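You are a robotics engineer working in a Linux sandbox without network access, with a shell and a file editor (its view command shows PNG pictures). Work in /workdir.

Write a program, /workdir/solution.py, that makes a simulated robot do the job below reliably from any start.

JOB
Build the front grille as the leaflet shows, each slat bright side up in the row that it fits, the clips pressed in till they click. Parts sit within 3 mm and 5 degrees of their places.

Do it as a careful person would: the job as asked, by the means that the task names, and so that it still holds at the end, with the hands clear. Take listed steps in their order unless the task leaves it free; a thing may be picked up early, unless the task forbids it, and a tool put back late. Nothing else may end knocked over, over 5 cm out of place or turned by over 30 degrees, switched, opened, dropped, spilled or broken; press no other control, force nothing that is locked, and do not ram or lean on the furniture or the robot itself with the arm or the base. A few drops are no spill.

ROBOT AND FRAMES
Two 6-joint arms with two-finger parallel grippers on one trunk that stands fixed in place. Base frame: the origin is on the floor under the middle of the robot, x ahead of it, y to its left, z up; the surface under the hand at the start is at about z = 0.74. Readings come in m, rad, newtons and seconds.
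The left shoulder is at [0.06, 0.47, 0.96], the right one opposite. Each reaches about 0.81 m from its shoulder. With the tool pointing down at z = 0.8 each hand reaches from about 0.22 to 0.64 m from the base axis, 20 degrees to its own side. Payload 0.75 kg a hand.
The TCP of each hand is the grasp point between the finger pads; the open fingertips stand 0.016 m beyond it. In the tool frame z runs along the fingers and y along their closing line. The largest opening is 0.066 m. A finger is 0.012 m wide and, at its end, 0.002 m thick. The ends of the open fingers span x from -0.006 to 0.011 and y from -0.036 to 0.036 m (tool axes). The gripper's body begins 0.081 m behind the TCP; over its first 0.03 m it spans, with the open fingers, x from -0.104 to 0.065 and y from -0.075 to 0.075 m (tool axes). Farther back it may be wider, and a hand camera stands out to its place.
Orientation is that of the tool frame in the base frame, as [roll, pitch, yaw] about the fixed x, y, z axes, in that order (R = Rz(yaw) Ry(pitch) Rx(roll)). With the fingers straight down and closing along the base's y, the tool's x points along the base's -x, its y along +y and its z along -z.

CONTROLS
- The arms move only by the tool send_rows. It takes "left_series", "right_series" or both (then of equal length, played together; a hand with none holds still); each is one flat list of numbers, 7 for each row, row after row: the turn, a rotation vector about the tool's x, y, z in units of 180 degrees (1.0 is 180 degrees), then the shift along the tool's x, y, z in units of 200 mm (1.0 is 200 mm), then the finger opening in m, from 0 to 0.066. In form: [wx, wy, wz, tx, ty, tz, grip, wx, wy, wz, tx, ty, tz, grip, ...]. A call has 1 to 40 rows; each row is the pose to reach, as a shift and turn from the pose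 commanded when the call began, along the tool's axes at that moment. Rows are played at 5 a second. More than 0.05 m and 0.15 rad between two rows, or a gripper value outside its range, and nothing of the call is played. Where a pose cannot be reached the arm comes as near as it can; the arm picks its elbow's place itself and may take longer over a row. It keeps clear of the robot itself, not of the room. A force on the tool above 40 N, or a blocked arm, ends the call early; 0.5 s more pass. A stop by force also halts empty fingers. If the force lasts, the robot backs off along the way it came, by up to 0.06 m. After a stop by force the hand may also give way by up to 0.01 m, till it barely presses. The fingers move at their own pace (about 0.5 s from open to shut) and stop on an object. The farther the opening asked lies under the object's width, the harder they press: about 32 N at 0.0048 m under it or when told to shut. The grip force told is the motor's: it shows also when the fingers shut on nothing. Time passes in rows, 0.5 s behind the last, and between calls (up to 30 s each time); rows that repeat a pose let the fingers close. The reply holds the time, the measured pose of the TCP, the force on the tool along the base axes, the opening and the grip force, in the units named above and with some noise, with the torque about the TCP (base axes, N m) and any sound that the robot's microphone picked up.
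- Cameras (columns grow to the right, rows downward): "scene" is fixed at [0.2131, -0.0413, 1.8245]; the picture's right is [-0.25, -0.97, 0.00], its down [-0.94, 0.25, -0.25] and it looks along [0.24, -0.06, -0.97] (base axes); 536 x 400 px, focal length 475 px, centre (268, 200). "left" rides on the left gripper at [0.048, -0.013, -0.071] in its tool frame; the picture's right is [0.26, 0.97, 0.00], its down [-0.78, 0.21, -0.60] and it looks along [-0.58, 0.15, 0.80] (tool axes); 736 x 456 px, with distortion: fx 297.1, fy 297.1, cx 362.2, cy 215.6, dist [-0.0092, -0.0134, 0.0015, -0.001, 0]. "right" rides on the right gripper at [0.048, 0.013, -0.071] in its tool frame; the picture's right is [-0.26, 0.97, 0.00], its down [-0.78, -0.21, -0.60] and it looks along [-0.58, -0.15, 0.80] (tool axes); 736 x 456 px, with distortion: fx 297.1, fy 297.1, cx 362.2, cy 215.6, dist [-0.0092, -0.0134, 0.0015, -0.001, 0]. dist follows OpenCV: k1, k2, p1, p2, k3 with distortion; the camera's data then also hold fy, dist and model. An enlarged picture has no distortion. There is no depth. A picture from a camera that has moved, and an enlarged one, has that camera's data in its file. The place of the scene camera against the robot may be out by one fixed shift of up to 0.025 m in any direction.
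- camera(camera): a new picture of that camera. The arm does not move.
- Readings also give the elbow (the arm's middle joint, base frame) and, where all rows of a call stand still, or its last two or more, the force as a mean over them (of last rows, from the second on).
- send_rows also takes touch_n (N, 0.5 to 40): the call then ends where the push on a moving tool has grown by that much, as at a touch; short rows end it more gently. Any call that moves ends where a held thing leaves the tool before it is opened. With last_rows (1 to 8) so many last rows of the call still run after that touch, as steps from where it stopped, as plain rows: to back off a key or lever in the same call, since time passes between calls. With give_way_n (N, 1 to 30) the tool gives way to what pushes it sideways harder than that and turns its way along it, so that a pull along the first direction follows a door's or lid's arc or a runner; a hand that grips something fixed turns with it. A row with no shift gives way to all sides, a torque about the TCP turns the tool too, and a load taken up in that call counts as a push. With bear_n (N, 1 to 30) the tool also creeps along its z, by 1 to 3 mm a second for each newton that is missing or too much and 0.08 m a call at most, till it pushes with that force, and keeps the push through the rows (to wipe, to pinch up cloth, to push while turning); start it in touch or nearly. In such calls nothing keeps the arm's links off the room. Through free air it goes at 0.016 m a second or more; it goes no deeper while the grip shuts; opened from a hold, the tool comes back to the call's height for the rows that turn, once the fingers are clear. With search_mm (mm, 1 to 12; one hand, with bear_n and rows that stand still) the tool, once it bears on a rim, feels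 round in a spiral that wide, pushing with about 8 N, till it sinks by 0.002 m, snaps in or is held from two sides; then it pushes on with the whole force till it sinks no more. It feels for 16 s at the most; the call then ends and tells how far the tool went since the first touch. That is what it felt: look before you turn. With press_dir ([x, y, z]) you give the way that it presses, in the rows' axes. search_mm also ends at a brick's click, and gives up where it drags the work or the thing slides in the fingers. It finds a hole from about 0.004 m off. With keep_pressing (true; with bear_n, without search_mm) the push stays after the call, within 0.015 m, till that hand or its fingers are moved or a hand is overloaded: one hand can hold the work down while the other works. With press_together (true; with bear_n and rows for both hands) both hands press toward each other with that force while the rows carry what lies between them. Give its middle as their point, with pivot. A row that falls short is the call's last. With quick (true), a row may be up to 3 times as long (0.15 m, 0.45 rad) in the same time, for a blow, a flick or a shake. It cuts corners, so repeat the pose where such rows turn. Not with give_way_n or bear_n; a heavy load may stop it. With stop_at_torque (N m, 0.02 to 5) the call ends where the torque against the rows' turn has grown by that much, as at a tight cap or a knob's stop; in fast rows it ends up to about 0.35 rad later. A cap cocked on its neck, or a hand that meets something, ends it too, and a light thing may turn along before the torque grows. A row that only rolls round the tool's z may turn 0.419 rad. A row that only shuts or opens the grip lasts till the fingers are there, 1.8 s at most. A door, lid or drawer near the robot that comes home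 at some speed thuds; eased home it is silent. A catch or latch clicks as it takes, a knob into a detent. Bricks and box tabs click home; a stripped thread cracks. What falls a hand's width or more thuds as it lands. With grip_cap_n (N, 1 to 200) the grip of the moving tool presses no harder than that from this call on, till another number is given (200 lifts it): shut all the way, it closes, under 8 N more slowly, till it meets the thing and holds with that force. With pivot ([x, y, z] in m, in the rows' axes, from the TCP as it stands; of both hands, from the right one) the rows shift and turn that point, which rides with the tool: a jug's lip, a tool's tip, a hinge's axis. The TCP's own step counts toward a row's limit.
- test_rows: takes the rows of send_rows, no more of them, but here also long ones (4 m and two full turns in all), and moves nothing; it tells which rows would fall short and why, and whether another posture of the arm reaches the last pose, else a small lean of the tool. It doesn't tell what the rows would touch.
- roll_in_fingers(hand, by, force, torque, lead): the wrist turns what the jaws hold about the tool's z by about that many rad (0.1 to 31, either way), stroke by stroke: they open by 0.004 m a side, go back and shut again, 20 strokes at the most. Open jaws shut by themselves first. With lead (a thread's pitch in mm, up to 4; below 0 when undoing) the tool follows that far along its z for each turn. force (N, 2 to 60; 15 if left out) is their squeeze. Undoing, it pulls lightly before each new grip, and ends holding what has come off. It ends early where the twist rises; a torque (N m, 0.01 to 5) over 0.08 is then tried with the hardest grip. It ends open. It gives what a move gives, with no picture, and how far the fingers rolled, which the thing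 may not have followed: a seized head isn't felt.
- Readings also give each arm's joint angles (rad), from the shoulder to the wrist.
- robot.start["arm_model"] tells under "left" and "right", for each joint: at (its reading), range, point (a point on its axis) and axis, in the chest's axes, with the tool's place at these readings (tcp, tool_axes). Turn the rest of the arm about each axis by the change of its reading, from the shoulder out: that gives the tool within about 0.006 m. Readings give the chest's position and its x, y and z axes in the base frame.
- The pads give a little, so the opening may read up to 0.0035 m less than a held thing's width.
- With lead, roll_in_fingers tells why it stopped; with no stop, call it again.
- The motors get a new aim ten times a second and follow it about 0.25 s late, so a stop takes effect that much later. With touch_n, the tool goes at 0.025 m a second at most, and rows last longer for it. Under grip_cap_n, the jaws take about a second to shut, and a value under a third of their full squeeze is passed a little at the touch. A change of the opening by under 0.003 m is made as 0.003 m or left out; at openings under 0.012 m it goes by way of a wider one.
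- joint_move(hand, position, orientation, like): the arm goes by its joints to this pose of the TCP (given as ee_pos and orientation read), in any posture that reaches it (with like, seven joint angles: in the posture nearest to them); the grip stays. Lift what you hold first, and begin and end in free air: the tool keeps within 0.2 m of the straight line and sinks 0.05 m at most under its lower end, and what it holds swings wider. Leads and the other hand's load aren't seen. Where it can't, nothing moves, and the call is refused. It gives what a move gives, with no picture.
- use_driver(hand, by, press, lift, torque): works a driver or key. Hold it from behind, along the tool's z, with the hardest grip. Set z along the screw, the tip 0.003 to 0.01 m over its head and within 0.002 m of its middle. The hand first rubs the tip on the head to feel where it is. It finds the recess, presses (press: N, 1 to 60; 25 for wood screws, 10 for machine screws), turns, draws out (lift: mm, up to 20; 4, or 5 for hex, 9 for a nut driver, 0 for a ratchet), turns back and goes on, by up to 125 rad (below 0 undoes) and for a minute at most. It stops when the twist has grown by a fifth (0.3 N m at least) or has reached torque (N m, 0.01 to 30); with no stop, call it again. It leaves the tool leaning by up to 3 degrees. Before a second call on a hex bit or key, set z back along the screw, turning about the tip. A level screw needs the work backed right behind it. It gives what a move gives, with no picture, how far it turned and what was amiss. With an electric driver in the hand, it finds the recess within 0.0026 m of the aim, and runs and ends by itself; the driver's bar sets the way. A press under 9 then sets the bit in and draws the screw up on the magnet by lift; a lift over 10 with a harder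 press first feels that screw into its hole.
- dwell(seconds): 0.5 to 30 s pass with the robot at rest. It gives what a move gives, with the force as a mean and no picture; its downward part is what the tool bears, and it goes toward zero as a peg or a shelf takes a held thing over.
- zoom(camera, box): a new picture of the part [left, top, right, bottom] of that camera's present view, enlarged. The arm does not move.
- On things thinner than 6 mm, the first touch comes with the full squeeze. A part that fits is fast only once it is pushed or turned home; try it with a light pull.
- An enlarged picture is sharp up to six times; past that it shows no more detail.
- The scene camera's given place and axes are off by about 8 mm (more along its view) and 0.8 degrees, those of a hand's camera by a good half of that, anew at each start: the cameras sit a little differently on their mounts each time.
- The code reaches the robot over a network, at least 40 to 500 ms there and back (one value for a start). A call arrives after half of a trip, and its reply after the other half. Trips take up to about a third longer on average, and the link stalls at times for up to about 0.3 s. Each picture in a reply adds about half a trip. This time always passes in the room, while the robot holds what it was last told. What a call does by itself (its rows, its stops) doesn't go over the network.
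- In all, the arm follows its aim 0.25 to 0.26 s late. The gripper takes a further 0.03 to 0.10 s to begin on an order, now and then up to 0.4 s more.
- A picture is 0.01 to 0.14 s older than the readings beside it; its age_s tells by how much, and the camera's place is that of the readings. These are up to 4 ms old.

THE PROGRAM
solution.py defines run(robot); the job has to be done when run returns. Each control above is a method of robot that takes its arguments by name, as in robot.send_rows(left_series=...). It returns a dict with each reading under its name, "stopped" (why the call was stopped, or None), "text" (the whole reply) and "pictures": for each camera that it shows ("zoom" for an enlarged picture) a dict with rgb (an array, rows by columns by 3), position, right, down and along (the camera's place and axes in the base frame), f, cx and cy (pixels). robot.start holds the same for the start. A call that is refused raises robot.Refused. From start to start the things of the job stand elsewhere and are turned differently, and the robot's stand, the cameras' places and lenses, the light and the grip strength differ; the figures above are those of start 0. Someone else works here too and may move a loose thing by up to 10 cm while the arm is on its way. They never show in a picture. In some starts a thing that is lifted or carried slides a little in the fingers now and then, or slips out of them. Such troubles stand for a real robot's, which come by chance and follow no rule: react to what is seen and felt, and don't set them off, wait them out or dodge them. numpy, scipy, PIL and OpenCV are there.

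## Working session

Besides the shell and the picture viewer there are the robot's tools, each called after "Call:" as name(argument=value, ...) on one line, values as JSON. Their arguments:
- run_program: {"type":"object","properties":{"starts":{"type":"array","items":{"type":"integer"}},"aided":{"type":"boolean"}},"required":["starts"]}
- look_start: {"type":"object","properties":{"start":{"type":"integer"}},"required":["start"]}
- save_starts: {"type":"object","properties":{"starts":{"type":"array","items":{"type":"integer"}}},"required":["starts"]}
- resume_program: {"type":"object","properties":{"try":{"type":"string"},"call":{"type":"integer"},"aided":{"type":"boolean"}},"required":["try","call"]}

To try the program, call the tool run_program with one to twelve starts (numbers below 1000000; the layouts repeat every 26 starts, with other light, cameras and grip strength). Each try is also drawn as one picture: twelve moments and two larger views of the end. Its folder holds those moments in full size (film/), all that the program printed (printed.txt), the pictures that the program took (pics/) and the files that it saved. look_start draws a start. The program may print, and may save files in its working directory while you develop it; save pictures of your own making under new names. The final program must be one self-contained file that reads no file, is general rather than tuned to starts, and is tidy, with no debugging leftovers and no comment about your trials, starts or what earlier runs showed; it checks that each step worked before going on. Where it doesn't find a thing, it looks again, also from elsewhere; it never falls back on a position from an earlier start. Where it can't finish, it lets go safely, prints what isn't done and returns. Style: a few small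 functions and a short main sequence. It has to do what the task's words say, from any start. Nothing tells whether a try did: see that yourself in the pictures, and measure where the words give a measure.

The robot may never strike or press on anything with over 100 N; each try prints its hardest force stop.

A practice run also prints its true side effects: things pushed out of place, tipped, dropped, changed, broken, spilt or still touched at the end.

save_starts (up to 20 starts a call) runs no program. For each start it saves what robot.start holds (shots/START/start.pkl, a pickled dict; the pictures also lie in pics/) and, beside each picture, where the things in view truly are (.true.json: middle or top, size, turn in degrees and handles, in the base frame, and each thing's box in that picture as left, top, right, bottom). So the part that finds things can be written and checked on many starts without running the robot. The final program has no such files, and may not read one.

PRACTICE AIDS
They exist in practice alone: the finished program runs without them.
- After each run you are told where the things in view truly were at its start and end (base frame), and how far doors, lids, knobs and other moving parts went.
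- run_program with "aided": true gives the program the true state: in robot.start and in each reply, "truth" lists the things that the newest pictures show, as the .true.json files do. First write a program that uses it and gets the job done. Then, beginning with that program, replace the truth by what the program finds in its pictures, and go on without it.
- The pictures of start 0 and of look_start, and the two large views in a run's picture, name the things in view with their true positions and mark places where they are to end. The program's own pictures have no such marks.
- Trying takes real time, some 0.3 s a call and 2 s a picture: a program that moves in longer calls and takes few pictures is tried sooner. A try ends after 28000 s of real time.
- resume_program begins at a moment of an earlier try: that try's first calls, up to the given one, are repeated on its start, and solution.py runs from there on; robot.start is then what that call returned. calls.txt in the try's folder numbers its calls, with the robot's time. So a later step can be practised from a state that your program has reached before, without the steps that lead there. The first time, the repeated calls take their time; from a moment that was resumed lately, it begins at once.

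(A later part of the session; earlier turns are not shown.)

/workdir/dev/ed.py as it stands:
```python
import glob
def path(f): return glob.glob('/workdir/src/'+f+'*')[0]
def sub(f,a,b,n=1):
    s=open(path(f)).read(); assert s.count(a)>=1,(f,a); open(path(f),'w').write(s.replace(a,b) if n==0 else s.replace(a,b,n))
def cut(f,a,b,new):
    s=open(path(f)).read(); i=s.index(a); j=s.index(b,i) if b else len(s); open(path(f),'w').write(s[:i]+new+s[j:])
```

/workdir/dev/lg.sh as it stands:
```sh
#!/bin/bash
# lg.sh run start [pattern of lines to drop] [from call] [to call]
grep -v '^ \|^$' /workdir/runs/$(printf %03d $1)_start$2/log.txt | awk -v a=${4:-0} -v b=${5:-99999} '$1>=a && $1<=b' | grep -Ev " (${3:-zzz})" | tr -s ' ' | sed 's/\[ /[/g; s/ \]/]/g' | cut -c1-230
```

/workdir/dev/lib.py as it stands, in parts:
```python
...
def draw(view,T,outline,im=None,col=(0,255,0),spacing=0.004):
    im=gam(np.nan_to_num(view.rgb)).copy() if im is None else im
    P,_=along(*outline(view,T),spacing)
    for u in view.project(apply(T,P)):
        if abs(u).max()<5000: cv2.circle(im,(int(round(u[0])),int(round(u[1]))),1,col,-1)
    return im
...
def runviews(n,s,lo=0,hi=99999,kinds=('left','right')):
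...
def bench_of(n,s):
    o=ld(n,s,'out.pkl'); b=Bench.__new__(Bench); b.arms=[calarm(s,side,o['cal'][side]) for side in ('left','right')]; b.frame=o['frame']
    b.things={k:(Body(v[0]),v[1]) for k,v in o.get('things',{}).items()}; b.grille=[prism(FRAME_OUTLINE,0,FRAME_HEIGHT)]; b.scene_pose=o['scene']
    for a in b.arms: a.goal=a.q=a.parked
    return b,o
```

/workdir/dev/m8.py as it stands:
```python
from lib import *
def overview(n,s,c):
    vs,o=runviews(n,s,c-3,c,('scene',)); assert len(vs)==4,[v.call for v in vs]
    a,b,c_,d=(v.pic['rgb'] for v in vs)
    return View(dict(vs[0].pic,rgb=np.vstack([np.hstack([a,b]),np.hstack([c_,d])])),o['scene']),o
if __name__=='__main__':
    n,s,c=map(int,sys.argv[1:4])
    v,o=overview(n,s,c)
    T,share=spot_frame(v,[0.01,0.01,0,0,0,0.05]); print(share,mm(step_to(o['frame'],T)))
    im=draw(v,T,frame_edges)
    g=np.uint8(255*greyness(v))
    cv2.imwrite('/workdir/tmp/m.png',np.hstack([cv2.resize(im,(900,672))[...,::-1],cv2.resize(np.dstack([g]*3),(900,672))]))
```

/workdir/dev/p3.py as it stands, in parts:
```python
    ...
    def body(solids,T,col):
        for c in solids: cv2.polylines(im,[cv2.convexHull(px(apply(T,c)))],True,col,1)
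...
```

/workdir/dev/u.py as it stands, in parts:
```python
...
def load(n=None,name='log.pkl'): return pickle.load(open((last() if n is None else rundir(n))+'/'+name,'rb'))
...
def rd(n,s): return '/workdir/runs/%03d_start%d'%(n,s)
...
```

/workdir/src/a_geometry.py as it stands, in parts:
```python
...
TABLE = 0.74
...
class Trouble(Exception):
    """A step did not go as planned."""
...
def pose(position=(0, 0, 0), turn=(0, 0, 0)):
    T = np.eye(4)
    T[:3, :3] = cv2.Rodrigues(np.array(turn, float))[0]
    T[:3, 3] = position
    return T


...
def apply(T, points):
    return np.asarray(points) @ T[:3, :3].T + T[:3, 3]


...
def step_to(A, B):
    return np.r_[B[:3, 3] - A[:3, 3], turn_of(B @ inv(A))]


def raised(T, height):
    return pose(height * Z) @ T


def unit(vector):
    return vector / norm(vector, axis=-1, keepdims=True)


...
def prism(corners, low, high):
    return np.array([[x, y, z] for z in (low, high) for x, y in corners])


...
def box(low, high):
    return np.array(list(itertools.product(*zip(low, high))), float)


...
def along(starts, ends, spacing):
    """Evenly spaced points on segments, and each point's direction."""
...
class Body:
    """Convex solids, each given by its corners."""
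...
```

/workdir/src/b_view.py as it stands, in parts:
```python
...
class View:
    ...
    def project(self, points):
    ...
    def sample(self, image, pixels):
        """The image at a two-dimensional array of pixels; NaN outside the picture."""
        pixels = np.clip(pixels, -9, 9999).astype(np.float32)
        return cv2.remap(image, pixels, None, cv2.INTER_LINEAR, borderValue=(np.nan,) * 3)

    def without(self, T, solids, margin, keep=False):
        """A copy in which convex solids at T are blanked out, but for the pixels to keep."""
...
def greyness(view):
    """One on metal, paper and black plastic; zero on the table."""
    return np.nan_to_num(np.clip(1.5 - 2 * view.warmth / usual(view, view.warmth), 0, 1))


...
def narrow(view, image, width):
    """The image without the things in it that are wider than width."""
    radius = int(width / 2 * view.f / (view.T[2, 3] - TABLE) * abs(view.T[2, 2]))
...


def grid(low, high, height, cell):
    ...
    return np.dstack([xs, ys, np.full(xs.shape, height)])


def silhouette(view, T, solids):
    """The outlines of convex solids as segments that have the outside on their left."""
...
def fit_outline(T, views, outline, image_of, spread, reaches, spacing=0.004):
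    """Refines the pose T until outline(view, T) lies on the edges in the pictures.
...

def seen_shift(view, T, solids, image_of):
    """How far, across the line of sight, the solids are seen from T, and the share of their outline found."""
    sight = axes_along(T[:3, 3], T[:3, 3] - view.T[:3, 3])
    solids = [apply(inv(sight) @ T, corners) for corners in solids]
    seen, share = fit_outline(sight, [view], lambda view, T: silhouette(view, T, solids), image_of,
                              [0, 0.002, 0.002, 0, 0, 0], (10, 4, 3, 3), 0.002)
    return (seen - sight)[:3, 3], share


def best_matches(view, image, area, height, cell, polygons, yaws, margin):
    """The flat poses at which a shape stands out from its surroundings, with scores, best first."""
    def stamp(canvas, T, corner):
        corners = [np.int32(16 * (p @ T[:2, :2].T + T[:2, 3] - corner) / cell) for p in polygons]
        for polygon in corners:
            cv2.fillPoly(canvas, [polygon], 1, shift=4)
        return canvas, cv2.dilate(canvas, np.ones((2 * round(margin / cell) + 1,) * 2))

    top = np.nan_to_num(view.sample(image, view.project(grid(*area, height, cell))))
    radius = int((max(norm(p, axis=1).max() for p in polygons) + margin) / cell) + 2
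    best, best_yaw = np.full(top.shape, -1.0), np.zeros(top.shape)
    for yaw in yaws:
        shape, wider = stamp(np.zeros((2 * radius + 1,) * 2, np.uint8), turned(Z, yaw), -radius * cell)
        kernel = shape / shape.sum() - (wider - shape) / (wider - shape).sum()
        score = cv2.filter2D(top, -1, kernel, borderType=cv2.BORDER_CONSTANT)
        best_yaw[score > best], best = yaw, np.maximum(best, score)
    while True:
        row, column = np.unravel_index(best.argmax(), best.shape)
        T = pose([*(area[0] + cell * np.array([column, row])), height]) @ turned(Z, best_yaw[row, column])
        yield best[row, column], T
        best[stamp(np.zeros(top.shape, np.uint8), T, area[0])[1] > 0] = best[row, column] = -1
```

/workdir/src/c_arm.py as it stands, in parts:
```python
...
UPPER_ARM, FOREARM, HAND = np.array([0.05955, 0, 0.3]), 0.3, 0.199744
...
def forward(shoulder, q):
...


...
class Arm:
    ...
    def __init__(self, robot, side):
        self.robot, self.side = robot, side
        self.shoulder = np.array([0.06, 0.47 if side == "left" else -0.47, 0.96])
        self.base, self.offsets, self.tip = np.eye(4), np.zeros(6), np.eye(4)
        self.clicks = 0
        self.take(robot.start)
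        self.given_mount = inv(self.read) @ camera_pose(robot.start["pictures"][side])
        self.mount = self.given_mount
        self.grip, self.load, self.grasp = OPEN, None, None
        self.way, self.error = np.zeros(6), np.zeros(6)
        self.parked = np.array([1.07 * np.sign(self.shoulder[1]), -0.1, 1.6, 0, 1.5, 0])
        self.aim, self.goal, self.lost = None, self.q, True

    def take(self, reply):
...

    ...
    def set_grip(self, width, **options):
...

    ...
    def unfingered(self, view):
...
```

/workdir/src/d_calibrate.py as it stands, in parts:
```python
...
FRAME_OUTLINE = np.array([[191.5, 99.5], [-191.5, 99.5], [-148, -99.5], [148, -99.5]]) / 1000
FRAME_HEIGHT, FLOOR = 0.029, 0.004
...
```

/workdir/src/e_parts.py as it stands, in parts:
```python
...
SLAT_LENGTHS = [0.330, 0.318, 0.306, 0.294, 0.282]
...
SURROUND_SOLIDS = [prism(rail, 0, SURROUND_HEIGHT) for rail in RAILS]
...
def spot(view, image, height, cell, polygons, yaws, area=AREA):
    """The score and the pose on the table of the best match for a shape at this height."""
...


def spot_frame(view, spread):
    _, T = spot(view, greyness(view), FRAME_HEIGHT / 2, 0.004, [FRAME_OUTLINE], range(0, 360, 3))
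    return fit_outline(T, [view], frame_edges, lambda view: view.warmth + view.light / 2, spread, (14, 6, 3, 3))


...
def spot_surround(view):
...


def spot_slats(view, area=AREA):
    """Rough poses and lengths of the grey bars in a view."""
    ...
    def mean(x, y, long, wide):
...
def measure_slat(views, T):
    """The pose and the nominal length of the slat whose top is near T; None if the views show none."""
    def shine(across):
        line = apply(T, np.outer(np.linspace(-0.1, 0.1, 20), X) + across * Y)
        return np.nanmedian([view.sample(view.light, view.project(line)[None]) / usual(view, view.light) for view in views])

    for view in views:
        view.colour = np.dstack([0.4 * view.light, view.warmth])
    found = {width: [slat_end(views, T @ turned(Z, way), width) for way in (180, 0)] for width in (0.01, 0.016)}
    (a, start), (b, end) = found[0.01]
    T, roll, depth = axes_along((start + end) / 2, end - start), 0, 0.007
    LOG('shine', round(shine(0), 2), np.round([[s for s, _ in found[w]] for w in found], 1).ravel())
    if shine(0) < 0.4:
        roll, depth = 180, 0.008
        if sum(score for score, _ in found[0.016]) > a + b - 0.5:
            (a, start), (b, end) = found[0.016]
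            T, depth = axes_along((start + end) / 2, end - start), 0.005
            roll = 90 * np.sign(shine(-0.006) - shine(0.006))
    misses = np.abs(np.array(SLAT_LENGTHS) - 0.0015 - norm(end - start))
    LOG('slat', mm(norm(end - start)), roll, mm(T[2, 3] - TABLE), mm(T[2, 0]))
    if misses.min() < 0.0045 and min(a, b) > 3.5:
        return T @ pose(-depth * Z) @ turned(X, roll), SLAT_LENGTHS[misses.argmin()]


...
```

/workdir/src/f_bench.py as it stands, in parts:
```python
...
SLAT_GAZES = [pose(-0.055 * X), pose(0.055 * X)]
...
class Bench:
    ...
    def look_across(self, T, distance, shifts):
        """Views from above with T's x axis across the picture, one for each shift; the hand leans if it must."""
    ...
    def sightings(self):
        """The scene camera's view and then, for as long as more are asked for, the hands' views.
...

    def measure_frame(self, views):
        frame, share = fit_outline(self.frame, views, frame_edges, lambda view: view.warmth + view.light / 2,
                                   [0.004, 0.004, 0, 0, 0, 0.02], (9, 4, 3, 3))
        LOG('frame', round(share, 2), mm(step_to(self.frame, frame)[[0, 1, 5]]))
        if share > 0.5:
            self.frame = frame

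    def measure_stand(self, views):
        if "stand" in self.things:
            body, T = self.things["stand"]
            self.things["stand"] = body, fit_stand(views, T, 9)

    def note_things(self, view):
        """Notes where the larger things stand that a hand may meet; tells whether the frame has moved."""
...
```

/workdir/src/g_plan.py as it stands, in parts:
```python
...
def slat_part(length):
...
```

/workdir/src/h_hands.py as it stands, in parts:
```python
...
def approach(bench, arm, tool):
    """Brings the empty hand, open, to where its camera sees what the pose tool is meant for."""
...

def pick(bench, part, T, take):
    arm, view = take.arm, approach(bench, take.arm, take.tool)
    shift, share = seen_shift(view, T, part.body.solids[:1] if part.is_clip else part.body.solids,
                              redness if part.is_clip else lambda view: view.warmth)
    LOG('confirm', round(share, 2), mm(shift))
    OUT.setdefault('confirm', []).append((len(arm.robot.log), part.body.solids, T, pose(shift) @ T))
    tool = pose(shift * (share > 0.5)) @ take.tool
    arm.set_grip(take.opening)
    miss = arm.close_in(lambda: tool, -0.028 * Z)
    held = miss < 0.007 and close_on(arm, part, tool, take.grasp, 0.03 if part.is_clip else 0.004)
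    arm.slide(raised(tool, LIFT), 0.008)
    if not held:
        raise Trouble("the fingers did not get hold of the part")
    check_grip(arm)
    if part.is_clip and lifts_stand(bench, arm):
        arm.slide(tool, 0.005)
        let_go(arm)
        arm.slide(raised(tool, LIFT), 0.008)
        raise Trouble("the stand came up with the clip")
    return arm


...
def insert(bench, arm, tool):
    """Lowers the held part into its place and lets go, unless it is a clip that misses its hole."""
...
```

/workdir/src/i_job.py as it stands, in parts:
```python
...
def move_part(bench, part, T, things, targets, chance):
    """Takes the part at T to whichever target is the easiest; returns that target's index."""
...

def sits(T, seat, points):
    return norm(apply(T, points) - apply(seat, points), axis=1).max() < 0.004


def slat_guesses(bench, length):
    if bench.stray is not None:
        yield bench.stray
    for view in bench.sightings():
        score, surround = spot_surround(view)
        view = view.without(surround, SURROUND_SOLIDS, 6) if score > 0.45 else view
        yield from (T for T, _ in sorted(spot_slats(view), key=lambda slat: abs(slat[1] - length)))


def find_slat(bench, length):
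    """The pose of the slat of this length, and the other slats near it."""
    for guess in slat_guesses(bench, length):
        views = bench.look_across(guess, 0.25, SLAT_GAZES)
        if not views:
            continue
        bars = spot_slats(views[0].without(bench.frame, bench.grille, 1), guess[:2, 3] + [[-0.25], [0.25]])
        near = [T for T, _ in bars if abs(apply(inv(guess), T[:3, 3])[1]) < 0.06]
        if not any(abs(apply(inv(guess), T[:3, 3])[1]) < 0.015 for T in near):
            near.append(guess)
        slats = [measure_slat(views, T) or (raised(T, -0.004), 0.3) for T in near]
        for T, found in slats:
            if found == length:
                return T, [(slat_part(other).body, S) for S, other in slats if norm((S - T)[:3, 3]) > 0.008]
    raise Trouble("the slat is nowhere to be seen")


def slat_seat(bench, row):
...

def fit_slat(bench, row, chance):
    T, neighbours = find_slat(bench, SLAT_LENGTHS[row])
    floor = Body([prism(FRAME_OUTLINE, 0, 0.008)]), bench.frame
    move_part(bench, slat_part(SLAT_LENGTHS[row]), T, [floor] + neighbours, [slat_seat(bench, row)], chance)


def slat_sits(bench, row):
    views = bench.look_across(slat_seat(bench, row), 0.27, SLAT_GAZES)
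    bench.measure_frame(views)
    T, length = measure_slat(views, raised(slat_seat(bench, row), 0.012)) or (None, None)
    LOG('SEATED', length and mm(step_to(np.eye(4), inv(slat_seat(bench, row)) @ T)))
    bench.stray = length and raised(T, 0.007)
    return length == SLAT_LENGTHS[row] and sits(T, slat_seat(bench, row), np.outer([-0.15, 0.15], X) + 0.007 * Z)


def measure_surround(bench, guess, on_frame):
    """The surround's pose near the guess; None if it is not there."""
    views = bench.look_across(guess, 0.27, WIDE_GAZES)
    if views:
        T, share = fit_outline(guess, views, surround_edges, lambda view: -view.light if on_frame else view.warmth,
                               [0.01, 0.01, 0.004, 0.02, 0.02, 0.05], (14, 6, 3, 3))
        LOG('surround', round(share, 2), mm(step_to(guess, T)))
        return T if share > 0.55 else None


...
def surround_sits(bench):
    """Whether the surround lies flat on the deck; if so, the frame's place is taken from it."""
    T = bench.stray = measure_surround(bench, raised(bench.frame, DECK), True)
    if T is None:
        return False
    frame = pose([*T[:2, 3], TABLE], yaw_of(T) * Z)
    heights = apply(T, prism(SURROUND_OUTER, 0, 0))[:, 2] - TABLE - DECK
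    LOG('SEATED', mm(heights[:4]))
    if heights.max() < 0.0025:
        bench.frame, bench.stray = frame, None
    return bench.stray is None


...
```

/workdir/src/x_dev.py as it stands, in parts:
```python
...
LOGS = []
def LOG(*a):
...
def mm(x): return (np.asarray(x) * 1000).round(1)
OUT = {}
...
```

View /workdir/tmp/m.png

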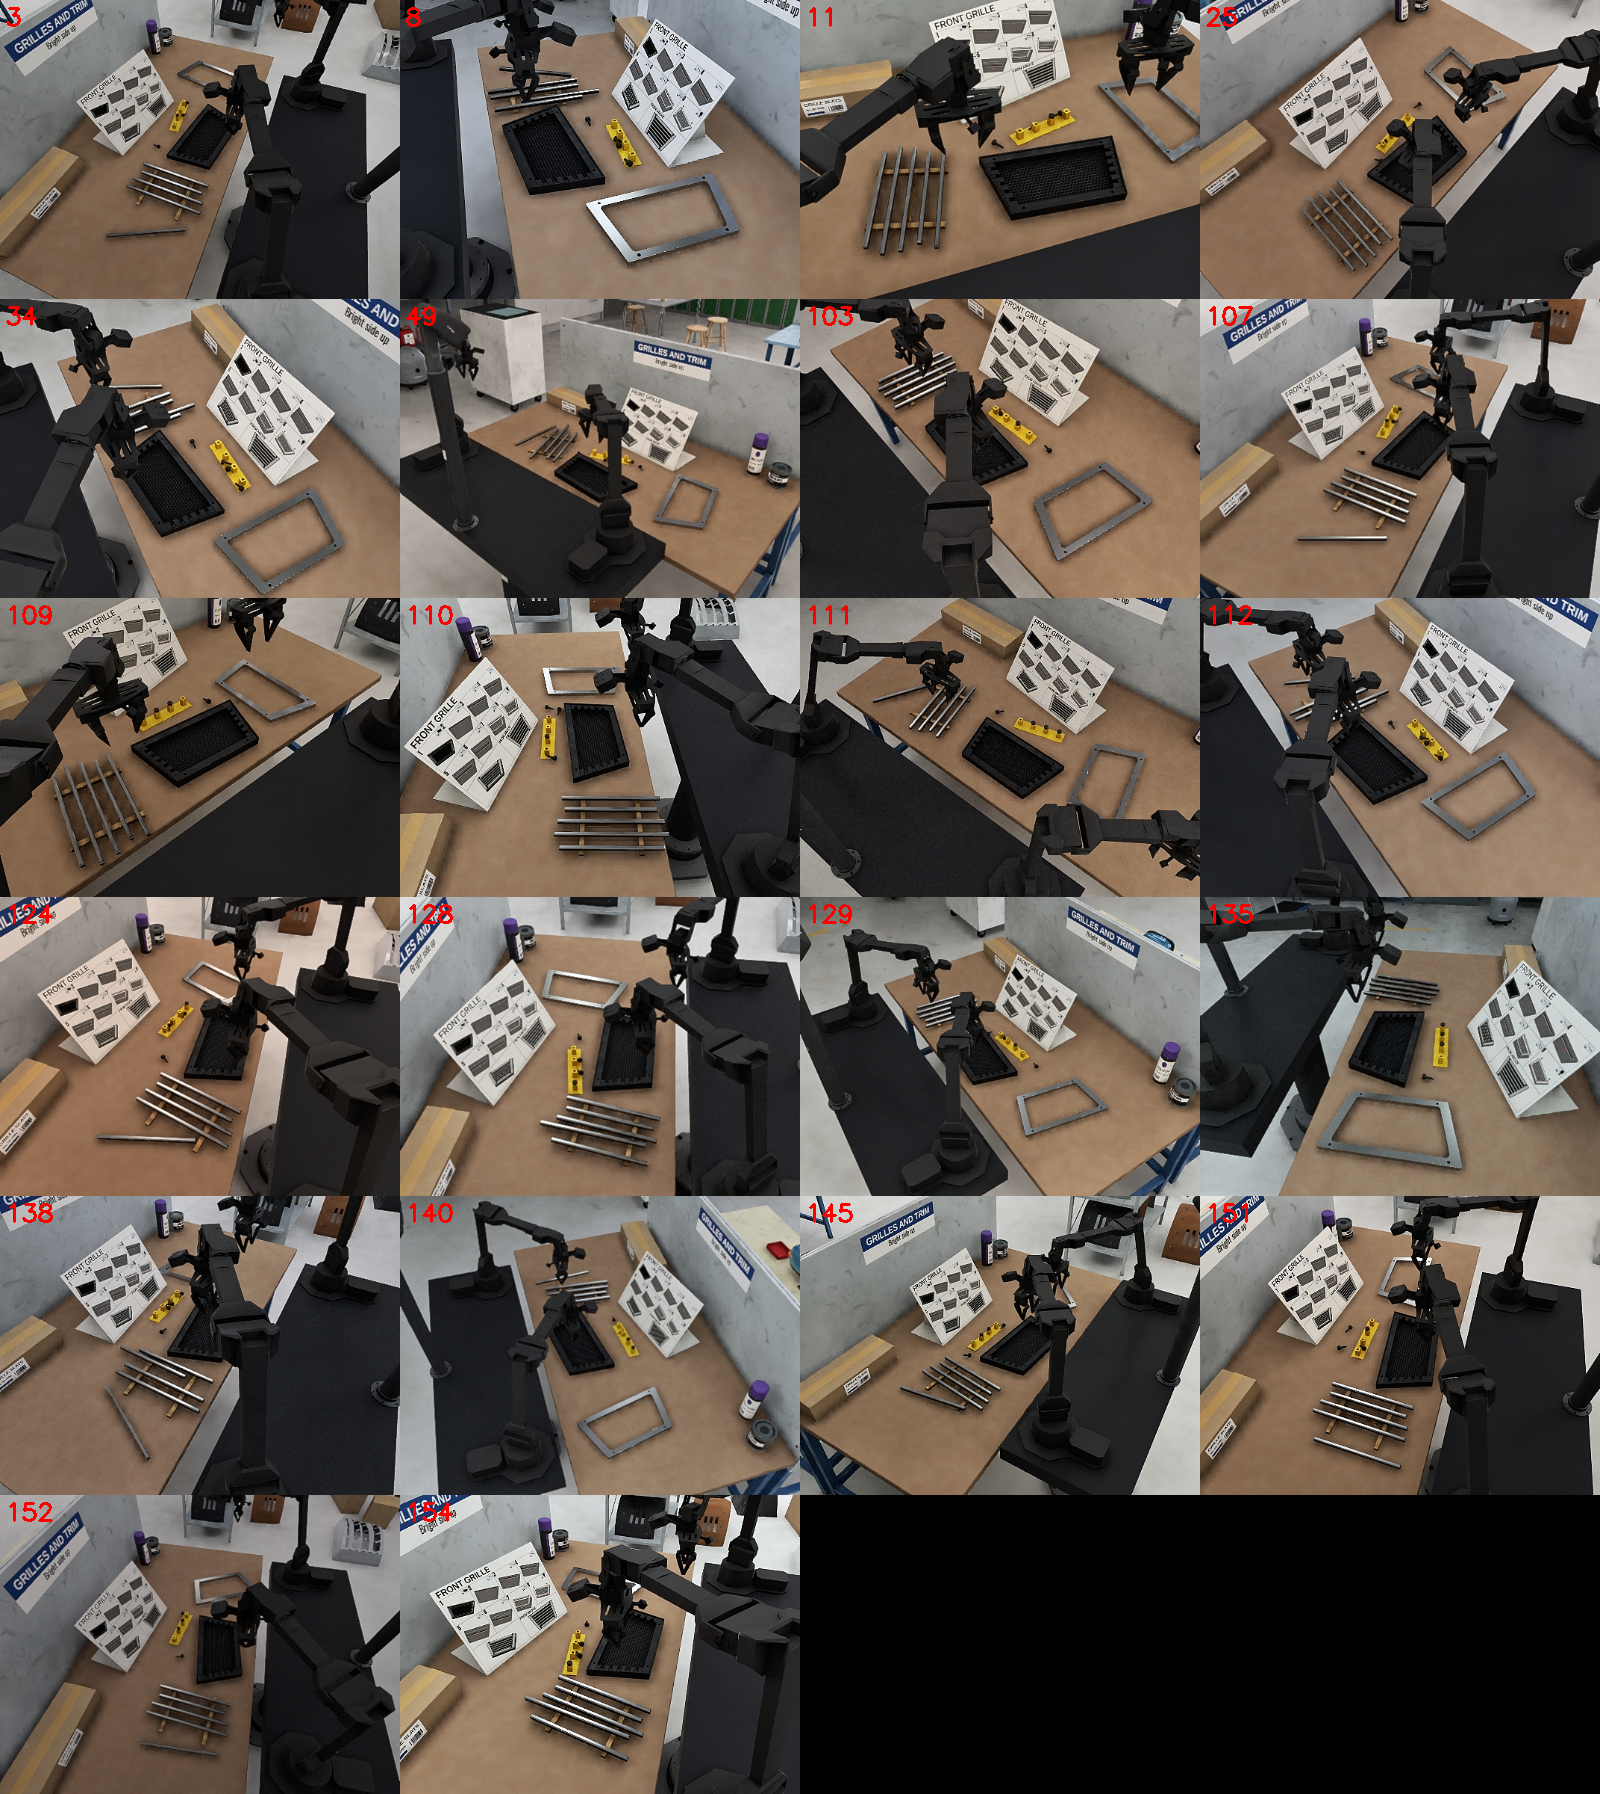

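```bash
cd /workdir/dev && cat > m10.py <<'E'
from lib import *
seen={}
for f in glob.glob('/workdir/shots/*/pics/000_scene.json')+glob.glob('/workdir/runs/*/pics/000_scene.json'):
    s=int(f.split('/')[3].split('start')[-1]); seen[s]=np.array(json.load(open(f))['position'])
def joints(sh,q):
    T=pose(sh,q[0]*Z)@pose(turn=q[1]*Y); el=apply(T,UPPER_ARM); E=forward(sh,q)
    return np.array([sh-0.08*Z,sh,el,apply(E,-HAND*Z),E[:3,3]])
def hidden(eye,sh,q):
    J=joints(sh,q); P=along(J[:-1],J[1:],0.02)[0]; R=np.where(np.arange(len(P))>=len(P)-10,0.09,0.045)
    W=unit(pts-eye); d=norm(np.cross((P-eye)[:,None],W[None]),axis=2)
    return (d<R[:,None]).any(axis=0).mean()
pts=grid([0.28,-0.66],[0.7,0.58],TABLE,0.02).reshape(-1,3)
cands=[(1.07,-0.1,1.6),(1.57,-0.1,1.6),(1.95,-0.1,1.6),(1.07,0.5,1.0),(1.57,0.5,1.0),(1.95,0.5,1.0),(1.07,-0.8,2.2),(1.57,-0.8,2.2),(0.5,-0.8,2.2),(0,-0.8,2.2),(0.6,-0.1,1.6),(0.6,0.6,0.9)]
for c in cands: print(c,joints(np.array([0.06,0.47,0.96]),[*c,0,1.5,0])[2:].round(2).tolist())
rows=[]
for s in sorted(seen):
    e=seen[s]; sg=np.sign(e[1]); sh=np.array([0.06,0.47*sg,0.96])
    h=[hidden(e,sh,[c[0]*sg,c[1],c[2],0,1.5,0]) for c in cands]; rows.append(h)
    if h[0]>0.005: print(s,e.round(2),np.round(np.array(h)*100).astype(int))
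print(np.round(100*np.mean(rows,axis=0),2))
E
python3 m10.py
```

```text
(1.07, -0.1, 1.6) [[0.07, 0.5, 1.26], [0.22, 0.76, 1.29], [0.23, 0.78, 1.09]]
(1.57, -0.1, 1.6) [[0.06, 0.5, 1.26], [0.06, 0.8, 1.29], [0.06, 0.83, 1.09]]
(1.95, -0.1, 1.6) [[0.05, 0.5, 1.26], [-0.06, 0.78, 1.29], [-0.07, 0.8, 1.09]]
(1.07, 0.5, 1.0) [[0.15, 0.64, 1.19], [0.3, 0.9, 1.22], [0.31, 0.93, 1.02]]
(1.57, 0.5, 1.0) [[0.06, 0.67, 1.19], [0.06, 0.97, 1.22], [0.06, 0.99, 1.02]]
(1.95, 0.5, 1.0) [[-0.01, 0.65, 1.19], [-0.12, 0.93, 1.22], [-0.13, 0.96, 1.02]]
(1.07, -0.8, 2.2) [[-0.02, 0.32, 1.21], [0.12, 0.58, 1.26], [0.14, 0.62, 1.07]]
(1.57, -0.8, 2.2) [[0.06, 0.3, 1.21], [0.06, 0.59, 1.26], [0.06, 0.64, 1.07]]
(0.5, -0.8, 2.2) [[-0.09, 0.39, 1.21], [0.17, 0.53, 1.26], [0.21, 0.55, 1.07]]
(0, -0.8, 2.2) [[-0.11, 0.47, 1.21], [0.18, 0.47, 1.26], [0.23, 0.47, 1.07]]
(0.6, -0.1, 1.6) [[0.08, 0.49, 1.26], [0.33, 0.66, 1.29], [0.35, 0.67, 1.09]]
(0.6, 0.6, 0.9) [[0.24, 0.59, 1.17], [0.49, 0.76, 1.2], [0.51, 0.78, 1.0]]
8 [ 0.3  -0.89  1.45] [ 7  0  0  0  0  0  0  0  1  4 91 32]
49 [-0.79 -1.11  1.83] [17 24 40 13 20 24 45 47 38 30 13 12]
107 [0.03 0.92 1.82] [13  0  0  4  0  0  8  0 19 22 28 14]
111 [-0.27 -0.63  2.02] [11  6  3  5  0  0 16 13 21 20 16 10]
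112 [ 0.01 -0.87  1.9 ] [14  0  0  5  0  0  6  0 15 18 28 14]
129 [-0.23 -1.19  2.09] [33 11  1 15  1  0 18  9 26 26 31 16]
138 [0.09 0.67 1.57] [ 4  0  0  0  0  0 10  0 27 37 24  9]
140 [ 0.12 -1.17  2.22] [ 7  0  0  3  0  0  0  0  5  7 22 16]
145 [-0.24  1.27  1.97] [39 19  3 17  3  0 28 17 37 38 36 16]
154 [0.25 0.74 1.5 ] [ 1  0  0  0  0  0  0  0  4 11 43 13]
[1.39 0.58 0.44 0.58 0.23 0.23 1.33 1.08 2.31 4.05 3.95 1.97]
```

```bash
cd /workdir/dev && cat > m11.py <<'E'
from m8 import *
ims=[]
B=box([-0.4,-0.6,0.85],[0.19,0.6,0.9])
for n,s in((37,49),(33,34),(37,29),(37,39)):
    v,o=overview(n,s,6); im=draw(v,np.eye(4),lambda v,T:silhouette(v,T,[B]),spacing=0.005); ims.append(cv2.resize(im,(800,597))[...,::-1])
cv2.imwrite('/workdir/tmp/m.png',np.vstack([np.hstack(ims[:2]),np.hstack(ims[2:])]))
E
python3 m11.py
```

```text
(no output)
```

View /workdir/tmp/m.png

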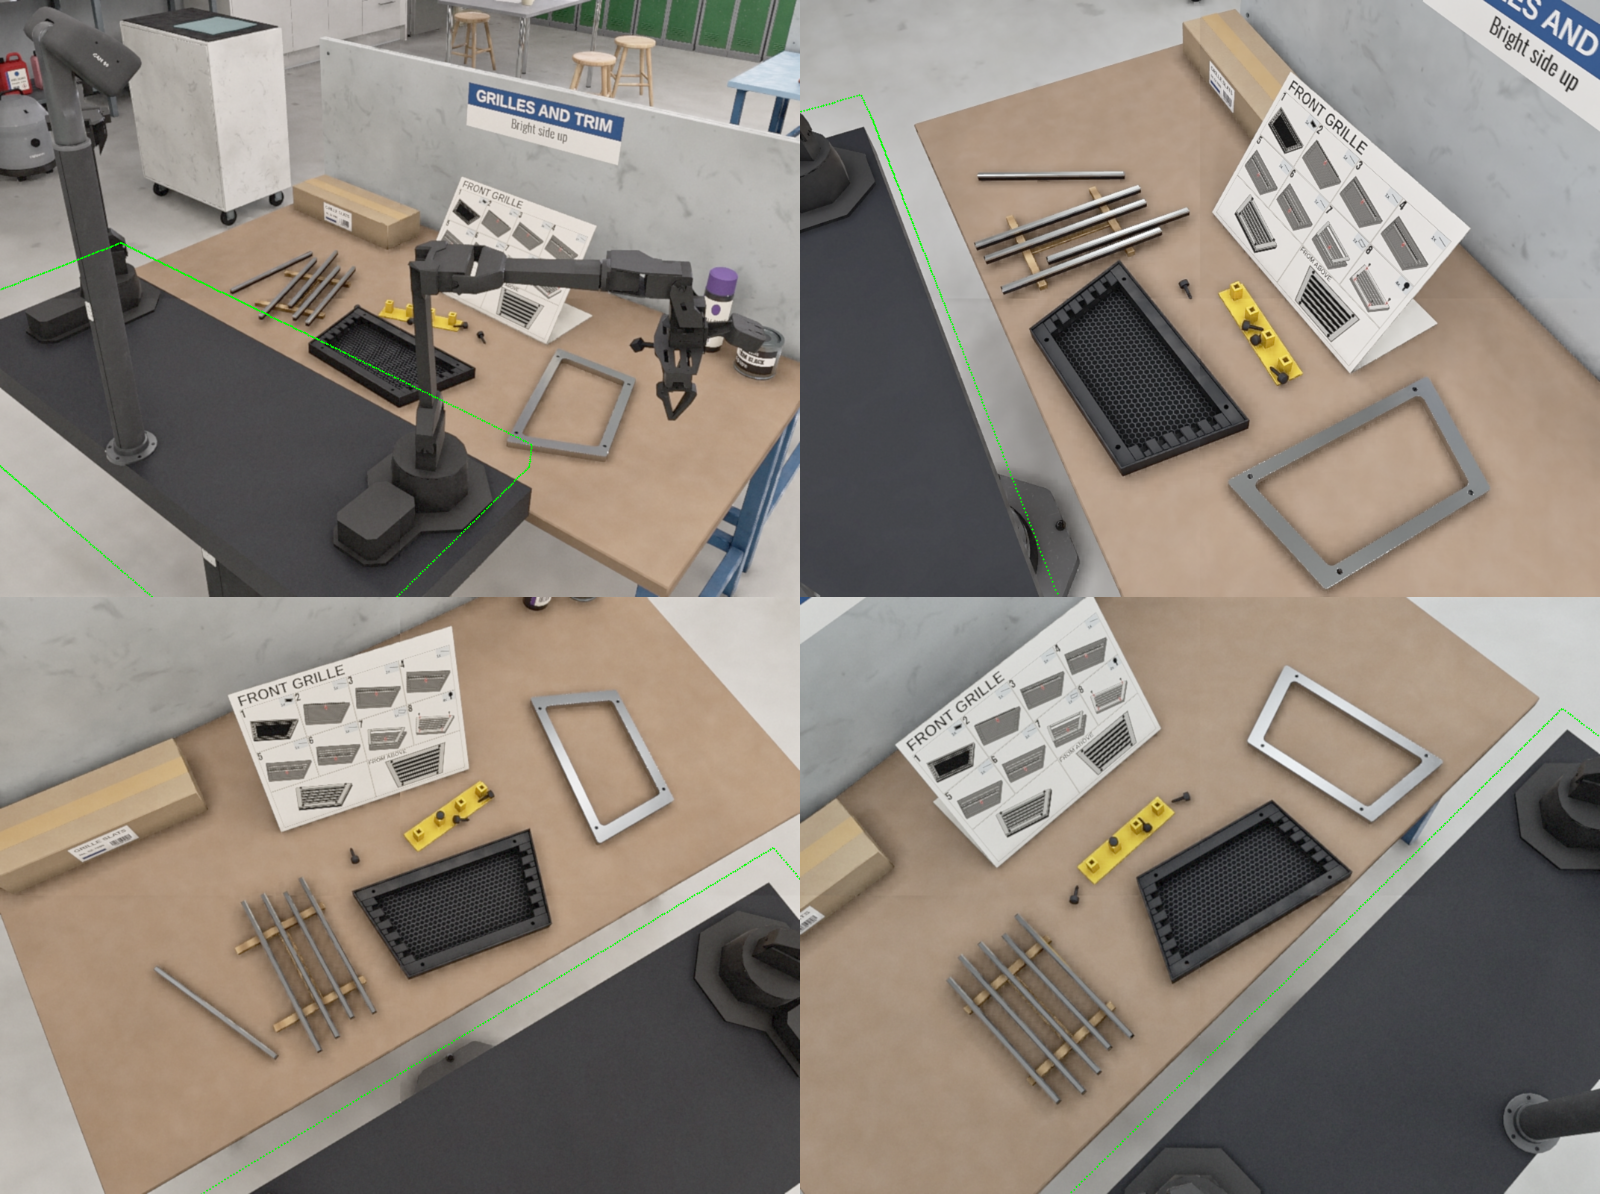

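```bash
cd /workdir && python3 - <<'E'
import sys; sys.path.insert(0,'dev')
from ed import *
# 1 presence check instead of the hover shift
cut('b_','def seen_shift','def best_matches','''def shows(view, T, solids):
    """Whether the view leaves no doubt against grey solids being at T."""
    cores = np.vstack([(corners + corners.mean(axis=0)) / 2 for corners in solids])
    grey = view.sample(greyness(view) + 0 * view.light, view.project(apply(T, cores))[None])
    return (grey < 0.5).sum() <= 0.2 * np.isfinite(grey).sum()


''')
cut('h_','def pick(','    arm.set_grip(take.opening)','''def pick(bench, part, T, take):
    arm, tool = take.arm, take.tool
    OUT.setdefault('confirm', []).append((len(arm.robot.log) + 3, part.body.solids, T, T))
    if not shows(approach(bench, arm, tool), T, part.body.solids[:1] if part.is_clip else part.body.solids):
        raise Trouble("the part is no longer where it was seen")
    OUT['confirm'][-1] = (len(arm.robot.log), part.body.solids, T, T)
''')
sub('e_','_, T = spot(view, greyness(view), FRAME_HEIGHT','_, T = spot(view, narrow(view, greyness(view), 0.3), FRAME_HEIGHT')
sub('c_','np.array([1.07 * np.sign(self.shoulder[1]), -0.1, 1.6, 0, 1.5, 0])','np.array([1.5 * np.sign(self.shoulder[1]), 0.3, 1.2, 0, 1.5, 0])')
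# 2 per-view alignment with the frame
cut('f_','    def measure_frame','    def measure_stand','''    def measure_frame(self, views):
        """Takes the frame's place from the views, and brings each of them into line with it."""
        def fit(views):
            return fit_outline(self.frame, views, frame_edges, off_frame, [0.004, 0.004, 0, 0, 0, 0.02], (9, 4, 3, 3))

        frame, share = fit(views)
        LOG('frame', round(share, 2), mm(step_to(self.frame, frame)[[0, 1, 5]]))
        if share > 0.5:
            self.frame = frame
            for view in views:
                view.T = frame @ inv(fit([view])[0]) @ view.T

''')
sub('e_','frame_edges, lambda view: view.warmth + view.light / 2, spread','frame_edges, off_frame, spread')
sub('e_','def spot_frame(','''def off_frame(view):
    return view.warmth + view.light / 2


def spot_frame(''')
sub('e_','np.array(SLAT_LENGTHS) - 0.0015 - norm','np.array(SLAT_LENGTHS) - 0.003 - norm')
sub('e_','misses.min() < 0.0045 and','misses.min() < 0.005 and')
E
cat > dev/m12.py <<'E'
from lib import *
for s in (29,37,39,41,43,48,49,51):
    L=[l.split() for l in open(rd(37,s)+'/log.txt')]; b,o=bench_of(37,s); out=[]; row=0
    for w in L:
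        if len(w)>3 and w[1]=='=====' and w[2]=='slat': row=int(w[3])-1
        if len(w)>3 and w[1]=='=====' and w[2]!='slat': break
        if len(w)>2 and w[1]=='SEATED':
            c=int(w[0]); views=runviews(37,s,c-6,c)[0][-2:]; a=b.arms[views[0].side=='right']; views=[a.unfingered(v) for v in views]
            b.measure_frame(views); seat=slat_seat(b,row); LOGS.clear()
            r=measure_slat(views,raised(seat,0.012)); x=LOGS[-1].split()
            out.append('%d:%.1f,%s,%s%s'%(row,float(x[1])-1000*SLAT_LENGTHS[row],x[3],x[4],'' if r and r[1]==SLAT_LENGTHS[row] and sits(r[0],seat,np.outer([-0.15,0.15],X)+0.007*Z) else ' NO'))
    print(s,' | '.join(out))
E
cd dev && python3 m12.py
```

```text
29 0:-2.8,22.5,3.1 | 1:-4.8,24.0,-0.0 | 2:-5.2,24.5,-3.3 | 3:-5.6,25.0,6.9 | 4:21.1,35.5,82.5 NO | 4:20.3,34.5,82.7 NO | 4:-3.6,23.5,3.6
37 0:-0.7,30.0,72.9 NO | 0:-1.2,21.5,-3.0 | 1:-2.0,22.0,0.0 | 2:-3.3,32.0,-46.2 NO | 2:-6.0,25.5,3.3 | 3:-4.0,24.0,-0.0 | 4:0.0,20.5,-3.5
39 0:-3.2,22.5,-3.1 | 1:-6.6,36.0,-64.2 NO | 1:-4.0,23.5,-3.2 | 2:-4.0,24.0,-0.0 | 3:-0.4,20.5,3.4 | 4:-0.4,20.5,3.6
41 0:-1.2,21.0,-6.1 | 0:-0.4,20.5,-9.1 | 0:-1.2,21.0,-6.1 | 0:-2.4,22.0,-6.1 | 0:-2.0,21.5,-3.0 | 0:-2.0,22.0,-6.1
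43 0:-4.0,23.5,-3.1 | 1:-4.4,24.0,0.0 | 2:-4.8,24.0,6.6 | 3:-5.6,25.0,0.0 | 4:-4.8,24.0,7.2
48 0:-1.2,21.0,0.0 | 1:-2.4,22.0,-0.0 | 2:-5.2,24.5,3.3 | 3:-5.2,24.5,3.5 | 4:-4.0,23.5,3.6
49 0:-0.4,29.5,-45.5 NO | 0:-1.6,21.5,3.0 | 1:19.4,33.5,74.1 NO | 1:21.1,32.0,59.0 NO | 1:-2.8,22.5,3.2 | 2:-4.0,23.5,-3.3 | 3:19.6,35.0,82.9 NO | 3:17.4,35.0,77.1 NO | 3:-4.8,24.5,3.5 | 4:-1.2,21.0,0.0
51 0:-1.2,21.5,-3.0 | 1:-2.0,22.0,-0.0 | 2:-4.0,24.0,-6.6 | 3:-4.4,24.5,-3.5 | 4:-2.4,22.5,3.6
```

```bash
cd /workdir && python3 - <<'E'
import sys; sys.path.insert(0,'dev')
from ed import *
cut('i_','def sits(','def find_slat','''def slat_guesses(bench, length):
    for view in bench.sightings():
        score, surround = spot_surround(view)
        view = view.without(surround, SURROUND_SOLIDS, 6) if score > 0.45 else view
        yield from (T for T, _ in sorted(spot_slats(view), key=lambda slat: abs(slat[1] - length)))


''')
sub('i_','''"""The pose of the slat of this length, and the other slats near it."""''','''"""The pose and length of the slat of this length, and the other slats near it."""''')
sub('i_','return T, [(slat_part(other)','return T, length, [(slat_part(other)')
cut('i_','def fit_slat','def measure_surround','''def fit_slat(bench, row, chance):
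    """Sets the slat into its row; one of another length that lies there is taken out instead."""
    T, length, neighbours = bench.stray or find_slat(bench, SLAT_LENGTHS[row])
    floor = Body([prism(FRAME_OUTLINE, 0, 0.008)]), bench.frame
    seats = [slat_seat(bench, row)] if length == SLAT_LENGTHS[row] else []
    move_part(bench, slat_part(length), T, [floor] + neighbours, seats, chance)


def slat_sits(bench, row):
    """Whether the right slat lies in this row, bright side up and with both ends down."""
    views = bench.look_across(slat_seat(bench, row), 0.27, SLAT_GAZES)
    bench.measure_frame(views)
    seat, ends = slat_seat(bench, row), np.outer([-0.15, 0.15], X) + 0.007 * Z
    T, length = measure_slat(views, raised(seat, 0.012)) or (None, None)
    LOG('SEATED', length and mm(step_to(np.eye(4), inv(seat) @ T)))
    bench.stray = length and (T, length, [])
    return length == SLAT_LENGTHS[row] and norm(apply(T, ends) - apply(seat, ends), axis=1).max() < 0.006


''')
sub('i_','heights.max() < 0.0025','heights.max() < 0.0035')
E
dev/lg.sh 37 49 'shine|slat |settle|around|travel|things|frame|clip [0-9]\.' 795 9999 | cut -c1-190
```

```text
799 plan 9.1 r [-3.2 0. 2.6] 52 c4.2 0.029; r [-3.2 0. 2.6] 52 c5.0 0.026;
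802 confirm 0.67 [0.3 0.1 0.3]
808 miss [1.7 -0.6 0.1]
809 closed right 16.1 17.0 [-2.6 -0.3 -0.8 2.3 -5.5 2.3]
811 stand 0.89 0.0
814 held 0.73 0.58 [-0.6 -0.3] 2 [-2.4 2.2]
814 plan 4.4 r [-6. 0. 4.7] 55 c0.0 None; r [-6. 0. 4.7] 55 c4.4 0.026;
836 low -0.8 0.6,0.7,2.0 -0.6,-0.6,0.9 -0.8,-1.2,-0.5 -0.5,-1.0,-0.9 -0.8,-0.7,0.3 -0.5,-0.7,0.5 -0.4,-1.0,0.1 -0.7,-1.0,0.8 -0.7,-1.0,-0.2 -0.8,-0.5,1.0 -0.7,-0.9,0.6 -0.5,-0.9,1.2 -0.1,-0.
848 press 14.0 [0.7 -0.1 -0.4] [-7.9, -5.6, 23.0] 1
855 surround 0.8 [0.1 0.3 -0.5 -0.2 -6.7 2.9]
855 SEATED [0. 0.2 -1.1 -1.2]
855 ===== clip 2 0
879 plan 10.1 r [-0. -4. 5.] 90 c2.1 0.022; l [0. 0. 3.] 0 c0.0 None; l [0. 0. 3.] 0 c0.0 0.026;
882 confirm 0.86 [0.3 -0.1 0.1]
888 miss [-0. -2. -2.8]
893 miss [-0. -0.5 -3.6]
898 miss [1.6 2.8 2.2]
899 closed right 9.4 9.8 [-0.9 0.1 -0.3 0.3 -1.2 3.2]
901 stand 0.0 0.0
904 held 0.77 0.71 [-3.3 1.] 123 [-2.4 1.6]
904 plan 8.0 r [6.2 -1. 5.] 90 c0.0 None; l [0. 0. 3.] 0 c0.0 None; l [0. 0. 3.] 0 c0.0 0.026;
905 STOP send_rows stopped in row 16 (right hand): the held thing left the tool; the commanded pose is now the measured one
905 TROUBLE the right arm was stopped: stopped in row 16 (right hand): the held thing left the tool; the commanded pose is now the measured one
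907 ===== clip 2 1
981 plan 4.4 l [0. 0. 5.2] 32 c3.0 0.029; l [0. 0. 5.2] 32 c1.4 0.026;
984 confirm 0.71 [0.1 -0. 0.]
990 miss [0.6 -0.2 1.]
991 closed left 16.3 17.0 [-0.1 0.3 -0.8 -1.1 4.4 -5.1]
993 stand 0.99 0.0
996 held 0.74 0.67 [-1. 1.5] -3 [-0.6 -4.2]
996 plan 1.1 l [-0.6 -0. 6.4] 29 c0.0 None; l [-0.6 -0. 6.4] 29 c1.1 0.026;
997 STOP send_rows stopped in row 14 (left hand): the held thing left the tool; the commanded pose is now the measured one
997 TROUBLE the left arm was stopped: stopped in row 14 (left hand): the held thing left the tool; the commanded pose is now the measured one
999 ===== clip 2 2
1024 plan 11.9 l [1.5 0. -8.8] 160 c2.1 0.019; r [0. 0. 5.2] 32 c0.0 None; r [0. 0. 5.2] 32 c1.3 0.026;
1027 confirm 1.0 [0.3 0.1 -0.]
1033 miss [2.6 -0. 1.5]
1038 miss [-1.9 0. -1.1]
1043 miss [-0.4 -1.1 -0.8]
1044 closed left 5.7 6.6 [0.2 -0.8 0.3 2. -4.5 1.4]
1046 stand 0.2 0.0
1049 held 0.82 0.58 [-0.2 1.] 0 [0.2 -2.2]
1049 plan 9.8 l [0.9 -0. -10.] 159 c0.0 None; r [0. 0. 5.2] 32 c0.0 None; r [0. 0. 5.2] 32 c1.3 0.026;
1058 miss [0.6 1.6 0.7]
1059 closed right 16.1 17.0 [-0.5 -0.6 1.3 -0.1 0.5 -1.6]
1065 held 0.68 0.75 [-1. 0.4] 1 [3. 1.6]
1065 plan 1.4 r [-0.3 -0. 7.5] 33 c0.0 None; r [-0.3 -0. 7.5] 33 c1.4 0.026;
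1087 low -0.2 -2.0,-0.4,0.4 -0.3,-1.8,-2.1 0.6,-1.5,-0.8 0.7,-1.5,0.8 0.3,-1.2,1.3 0.3,-0.9,0.5 0.3,-1.1,1.5 0.5,-1.4,1.5 0.5,-1.1,0.7 0.6,-1.5,1.0 0.6,-1.3,0.3 0.7,-1.3,0.5 1.2,-1.6,0.5 1.0
1098 press 10.0 [0.9 0.1 -0.4] [-3.0, -4.0, 23.8] 1
1105 surround 0.79 [-0.9 -1.3 -0.7 3.1 -6.3 -2.8]
1105 SEATED [-0.8 0.5 -0.8 -1.8]
1105 ===== clip 3 0
1213 plan 10.7 r [-0. -4. 5.] 90 c2.7 0.022; l [0. 0. 3.] 0 c0.0 None; l [0. 0. 3.] 0 c0.0 0.026;
1216 confirm 0.71 [0. -0.7 -0.1]
1222 miss [-3. -0.4 -7.9]
1223 TROUBLE the fingers did not get hold of the part
1225 ===== clip 3 1
1330 plan 11.5 r [-0. -4. 5.] 90 c3.5 0.022; l [0. 0. 3.] 0 c0.0 None; l [0. 0. 3.] 0 c0.0 0.026;
1333 confirm 0.64 [0.2 -0.3 -0.1]
1339 miss [-0.9 0.3 -1.1]
1340 closed right 9.4 9.8 [-0.6 -1.2 0.3 0.7 1.5 2.4]
1342 stand 0.91 0.36
1345 held 0.76 0.7 [-0.2 0.4] 12 [-2.4 1.6]
1345 plan 8.0 r [0.2 -4.8 5.] 90 c0.0 None; l [0. 0. 3.] 0 c0.0 None; l [0. 0. 3.] 0 c0.0 0.026;
1354 miss [-1.1 0.1 -0.1]
1355 closed left 16.3 17.0 [0.5 -0.7 -1. -3.2 1.4 -6.]
1361 held 0.71 0.64 [-1.3 1.7] 2 [-0.4 -2.4]
1361 plan 0.0 l [-0.8 -0. 3.7] 1 c0.0 None; l [-0.8 -0. 3.7] 1 c0.0 0.026;
1383 low -0.5 0.5,2.6,1.5 -0.2,1.1,-0.7 0.3,0.4,0.6 0.5,0.6,1.9 0.6,0.5,2.0 0.8,0.6,2.5 1.0,0.0,4.3 1.1,-0.4,1.0 1.0,0.4,1.7 0.9,0.7,2.8 0.7,-0.4,3.2 1.2,-1.0,2.1 1.0,0.2,3.2 0.2,0.5,3.4 -0.
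1396 press 18.0 [1.1 -1.1 -0.2] [-5.2, 9.5, 26.3] 1
1404 surround 0.78 [0.4 -0.4 -0.6 1. -7.7 -0.5]
1404 SEATED [-0.2 0.4 -1.1 -1.6]
1404 ===== clip 4 0
1541 TROUBLE no clip is to be seen
1543 ===== clip 4 1
1676 TROUBLE no clip is to be seen
1678 ===== clip 4 2
1812 TROUBLE no clip is to be seen
1814 ===== clip 4 3
1950 TROUBLE no clip is to be seen
1952 ===== clip 4 4
2098 TROUBLE no clip is to be seen
2100 ===== clip 4 5
2237 TROUBLE no clip is to be seen
```

```bash
cd /workdir/dev && cat > m13.py <<'E'
from m8 import *
o=ld(37,49,'out.pkl')
for c in (904,905,996,997): 
    r=o['log'][c-1][2]; print(c,r.get('left_ee_pos'),r.get('right_ee_pos'),r.get('heard'))
vs,o=runviews(37,49,1400,1404)
ims=[cv2.resize(gam(v.rgb),None,fx=1.1,fy=1.1) for v in vs[-2:]]
cv2.imwrite('/workdir/tmp/m.png',np.hstack(ims)[...,::-1]); print(o['frame'][:3,3])
E
python3 m13.py; grep -h -c "left the tool\|slipped" ../runs/03[3-7]_start*/log.txt | tr '\n' ' '; grep "STOP.*left the tool\|slipped" ../runs/0[23]*_start*/log.txt | cut -c1-110
```

```text
904 None None None
905 [0.2263, 0.7762, 1.0916] [0.4442, -0.0632, 0.8996] None
996 None None None
997 [0.4489, 0.1593, 0.886] [0.2296, -0.7798, 1.0916] thud
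[ 0.3938 -0.0923  0.74  ]
0 0 2 0 0 0 0 0 0 0 0 0 0 0 0 0 0 0 0 0 0 0 0 0 0 0 0 4 3 ../runs/020_start9/log.txt:284 STOP send_rows stopped in row 6 (right hand): the held thing left the tool; the
../runs/022_start9/log.txt:143 STOP send_rows stopped in row 4 (right hand): the held thing left the tool; the
../runs/026_start18/log.txt:93 STOP send_rows stopped in row 6 (left hand): the held thing left the tool; the 
../runs/029_start10/log.txt:237 STOP send_rows stopped in row 5 (left hand): the held thing left the tool; the
../runs/029_start10/log.txt:237 TROUBLE the part slipped out of the fingers
../runs/033_start34/log.txt:506 STOP send_rows stopped in row 8 (right hand): the held thing left the tool; th
../runs/033_start34/log.txt:506 TROUBLE the part slipped out of the fingers
../runs/037_start49/log.txt:905 STOP send_rows stopped in row 16 (right hand): the held thing left the tool; t
../runs/037_start49/log.txt:997 STOP send_rows stopped in row 14 (left hand): the held thing left the tool; th
../runs/037_start51/log.txt:413 STOP send_rows stopped in row 6 (right hand): the held thing left the tool; th
../runs/037_start51/log.txt:446 STOP send_rows stopped in row 12 (left hand): the held thing left the tool; th
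```

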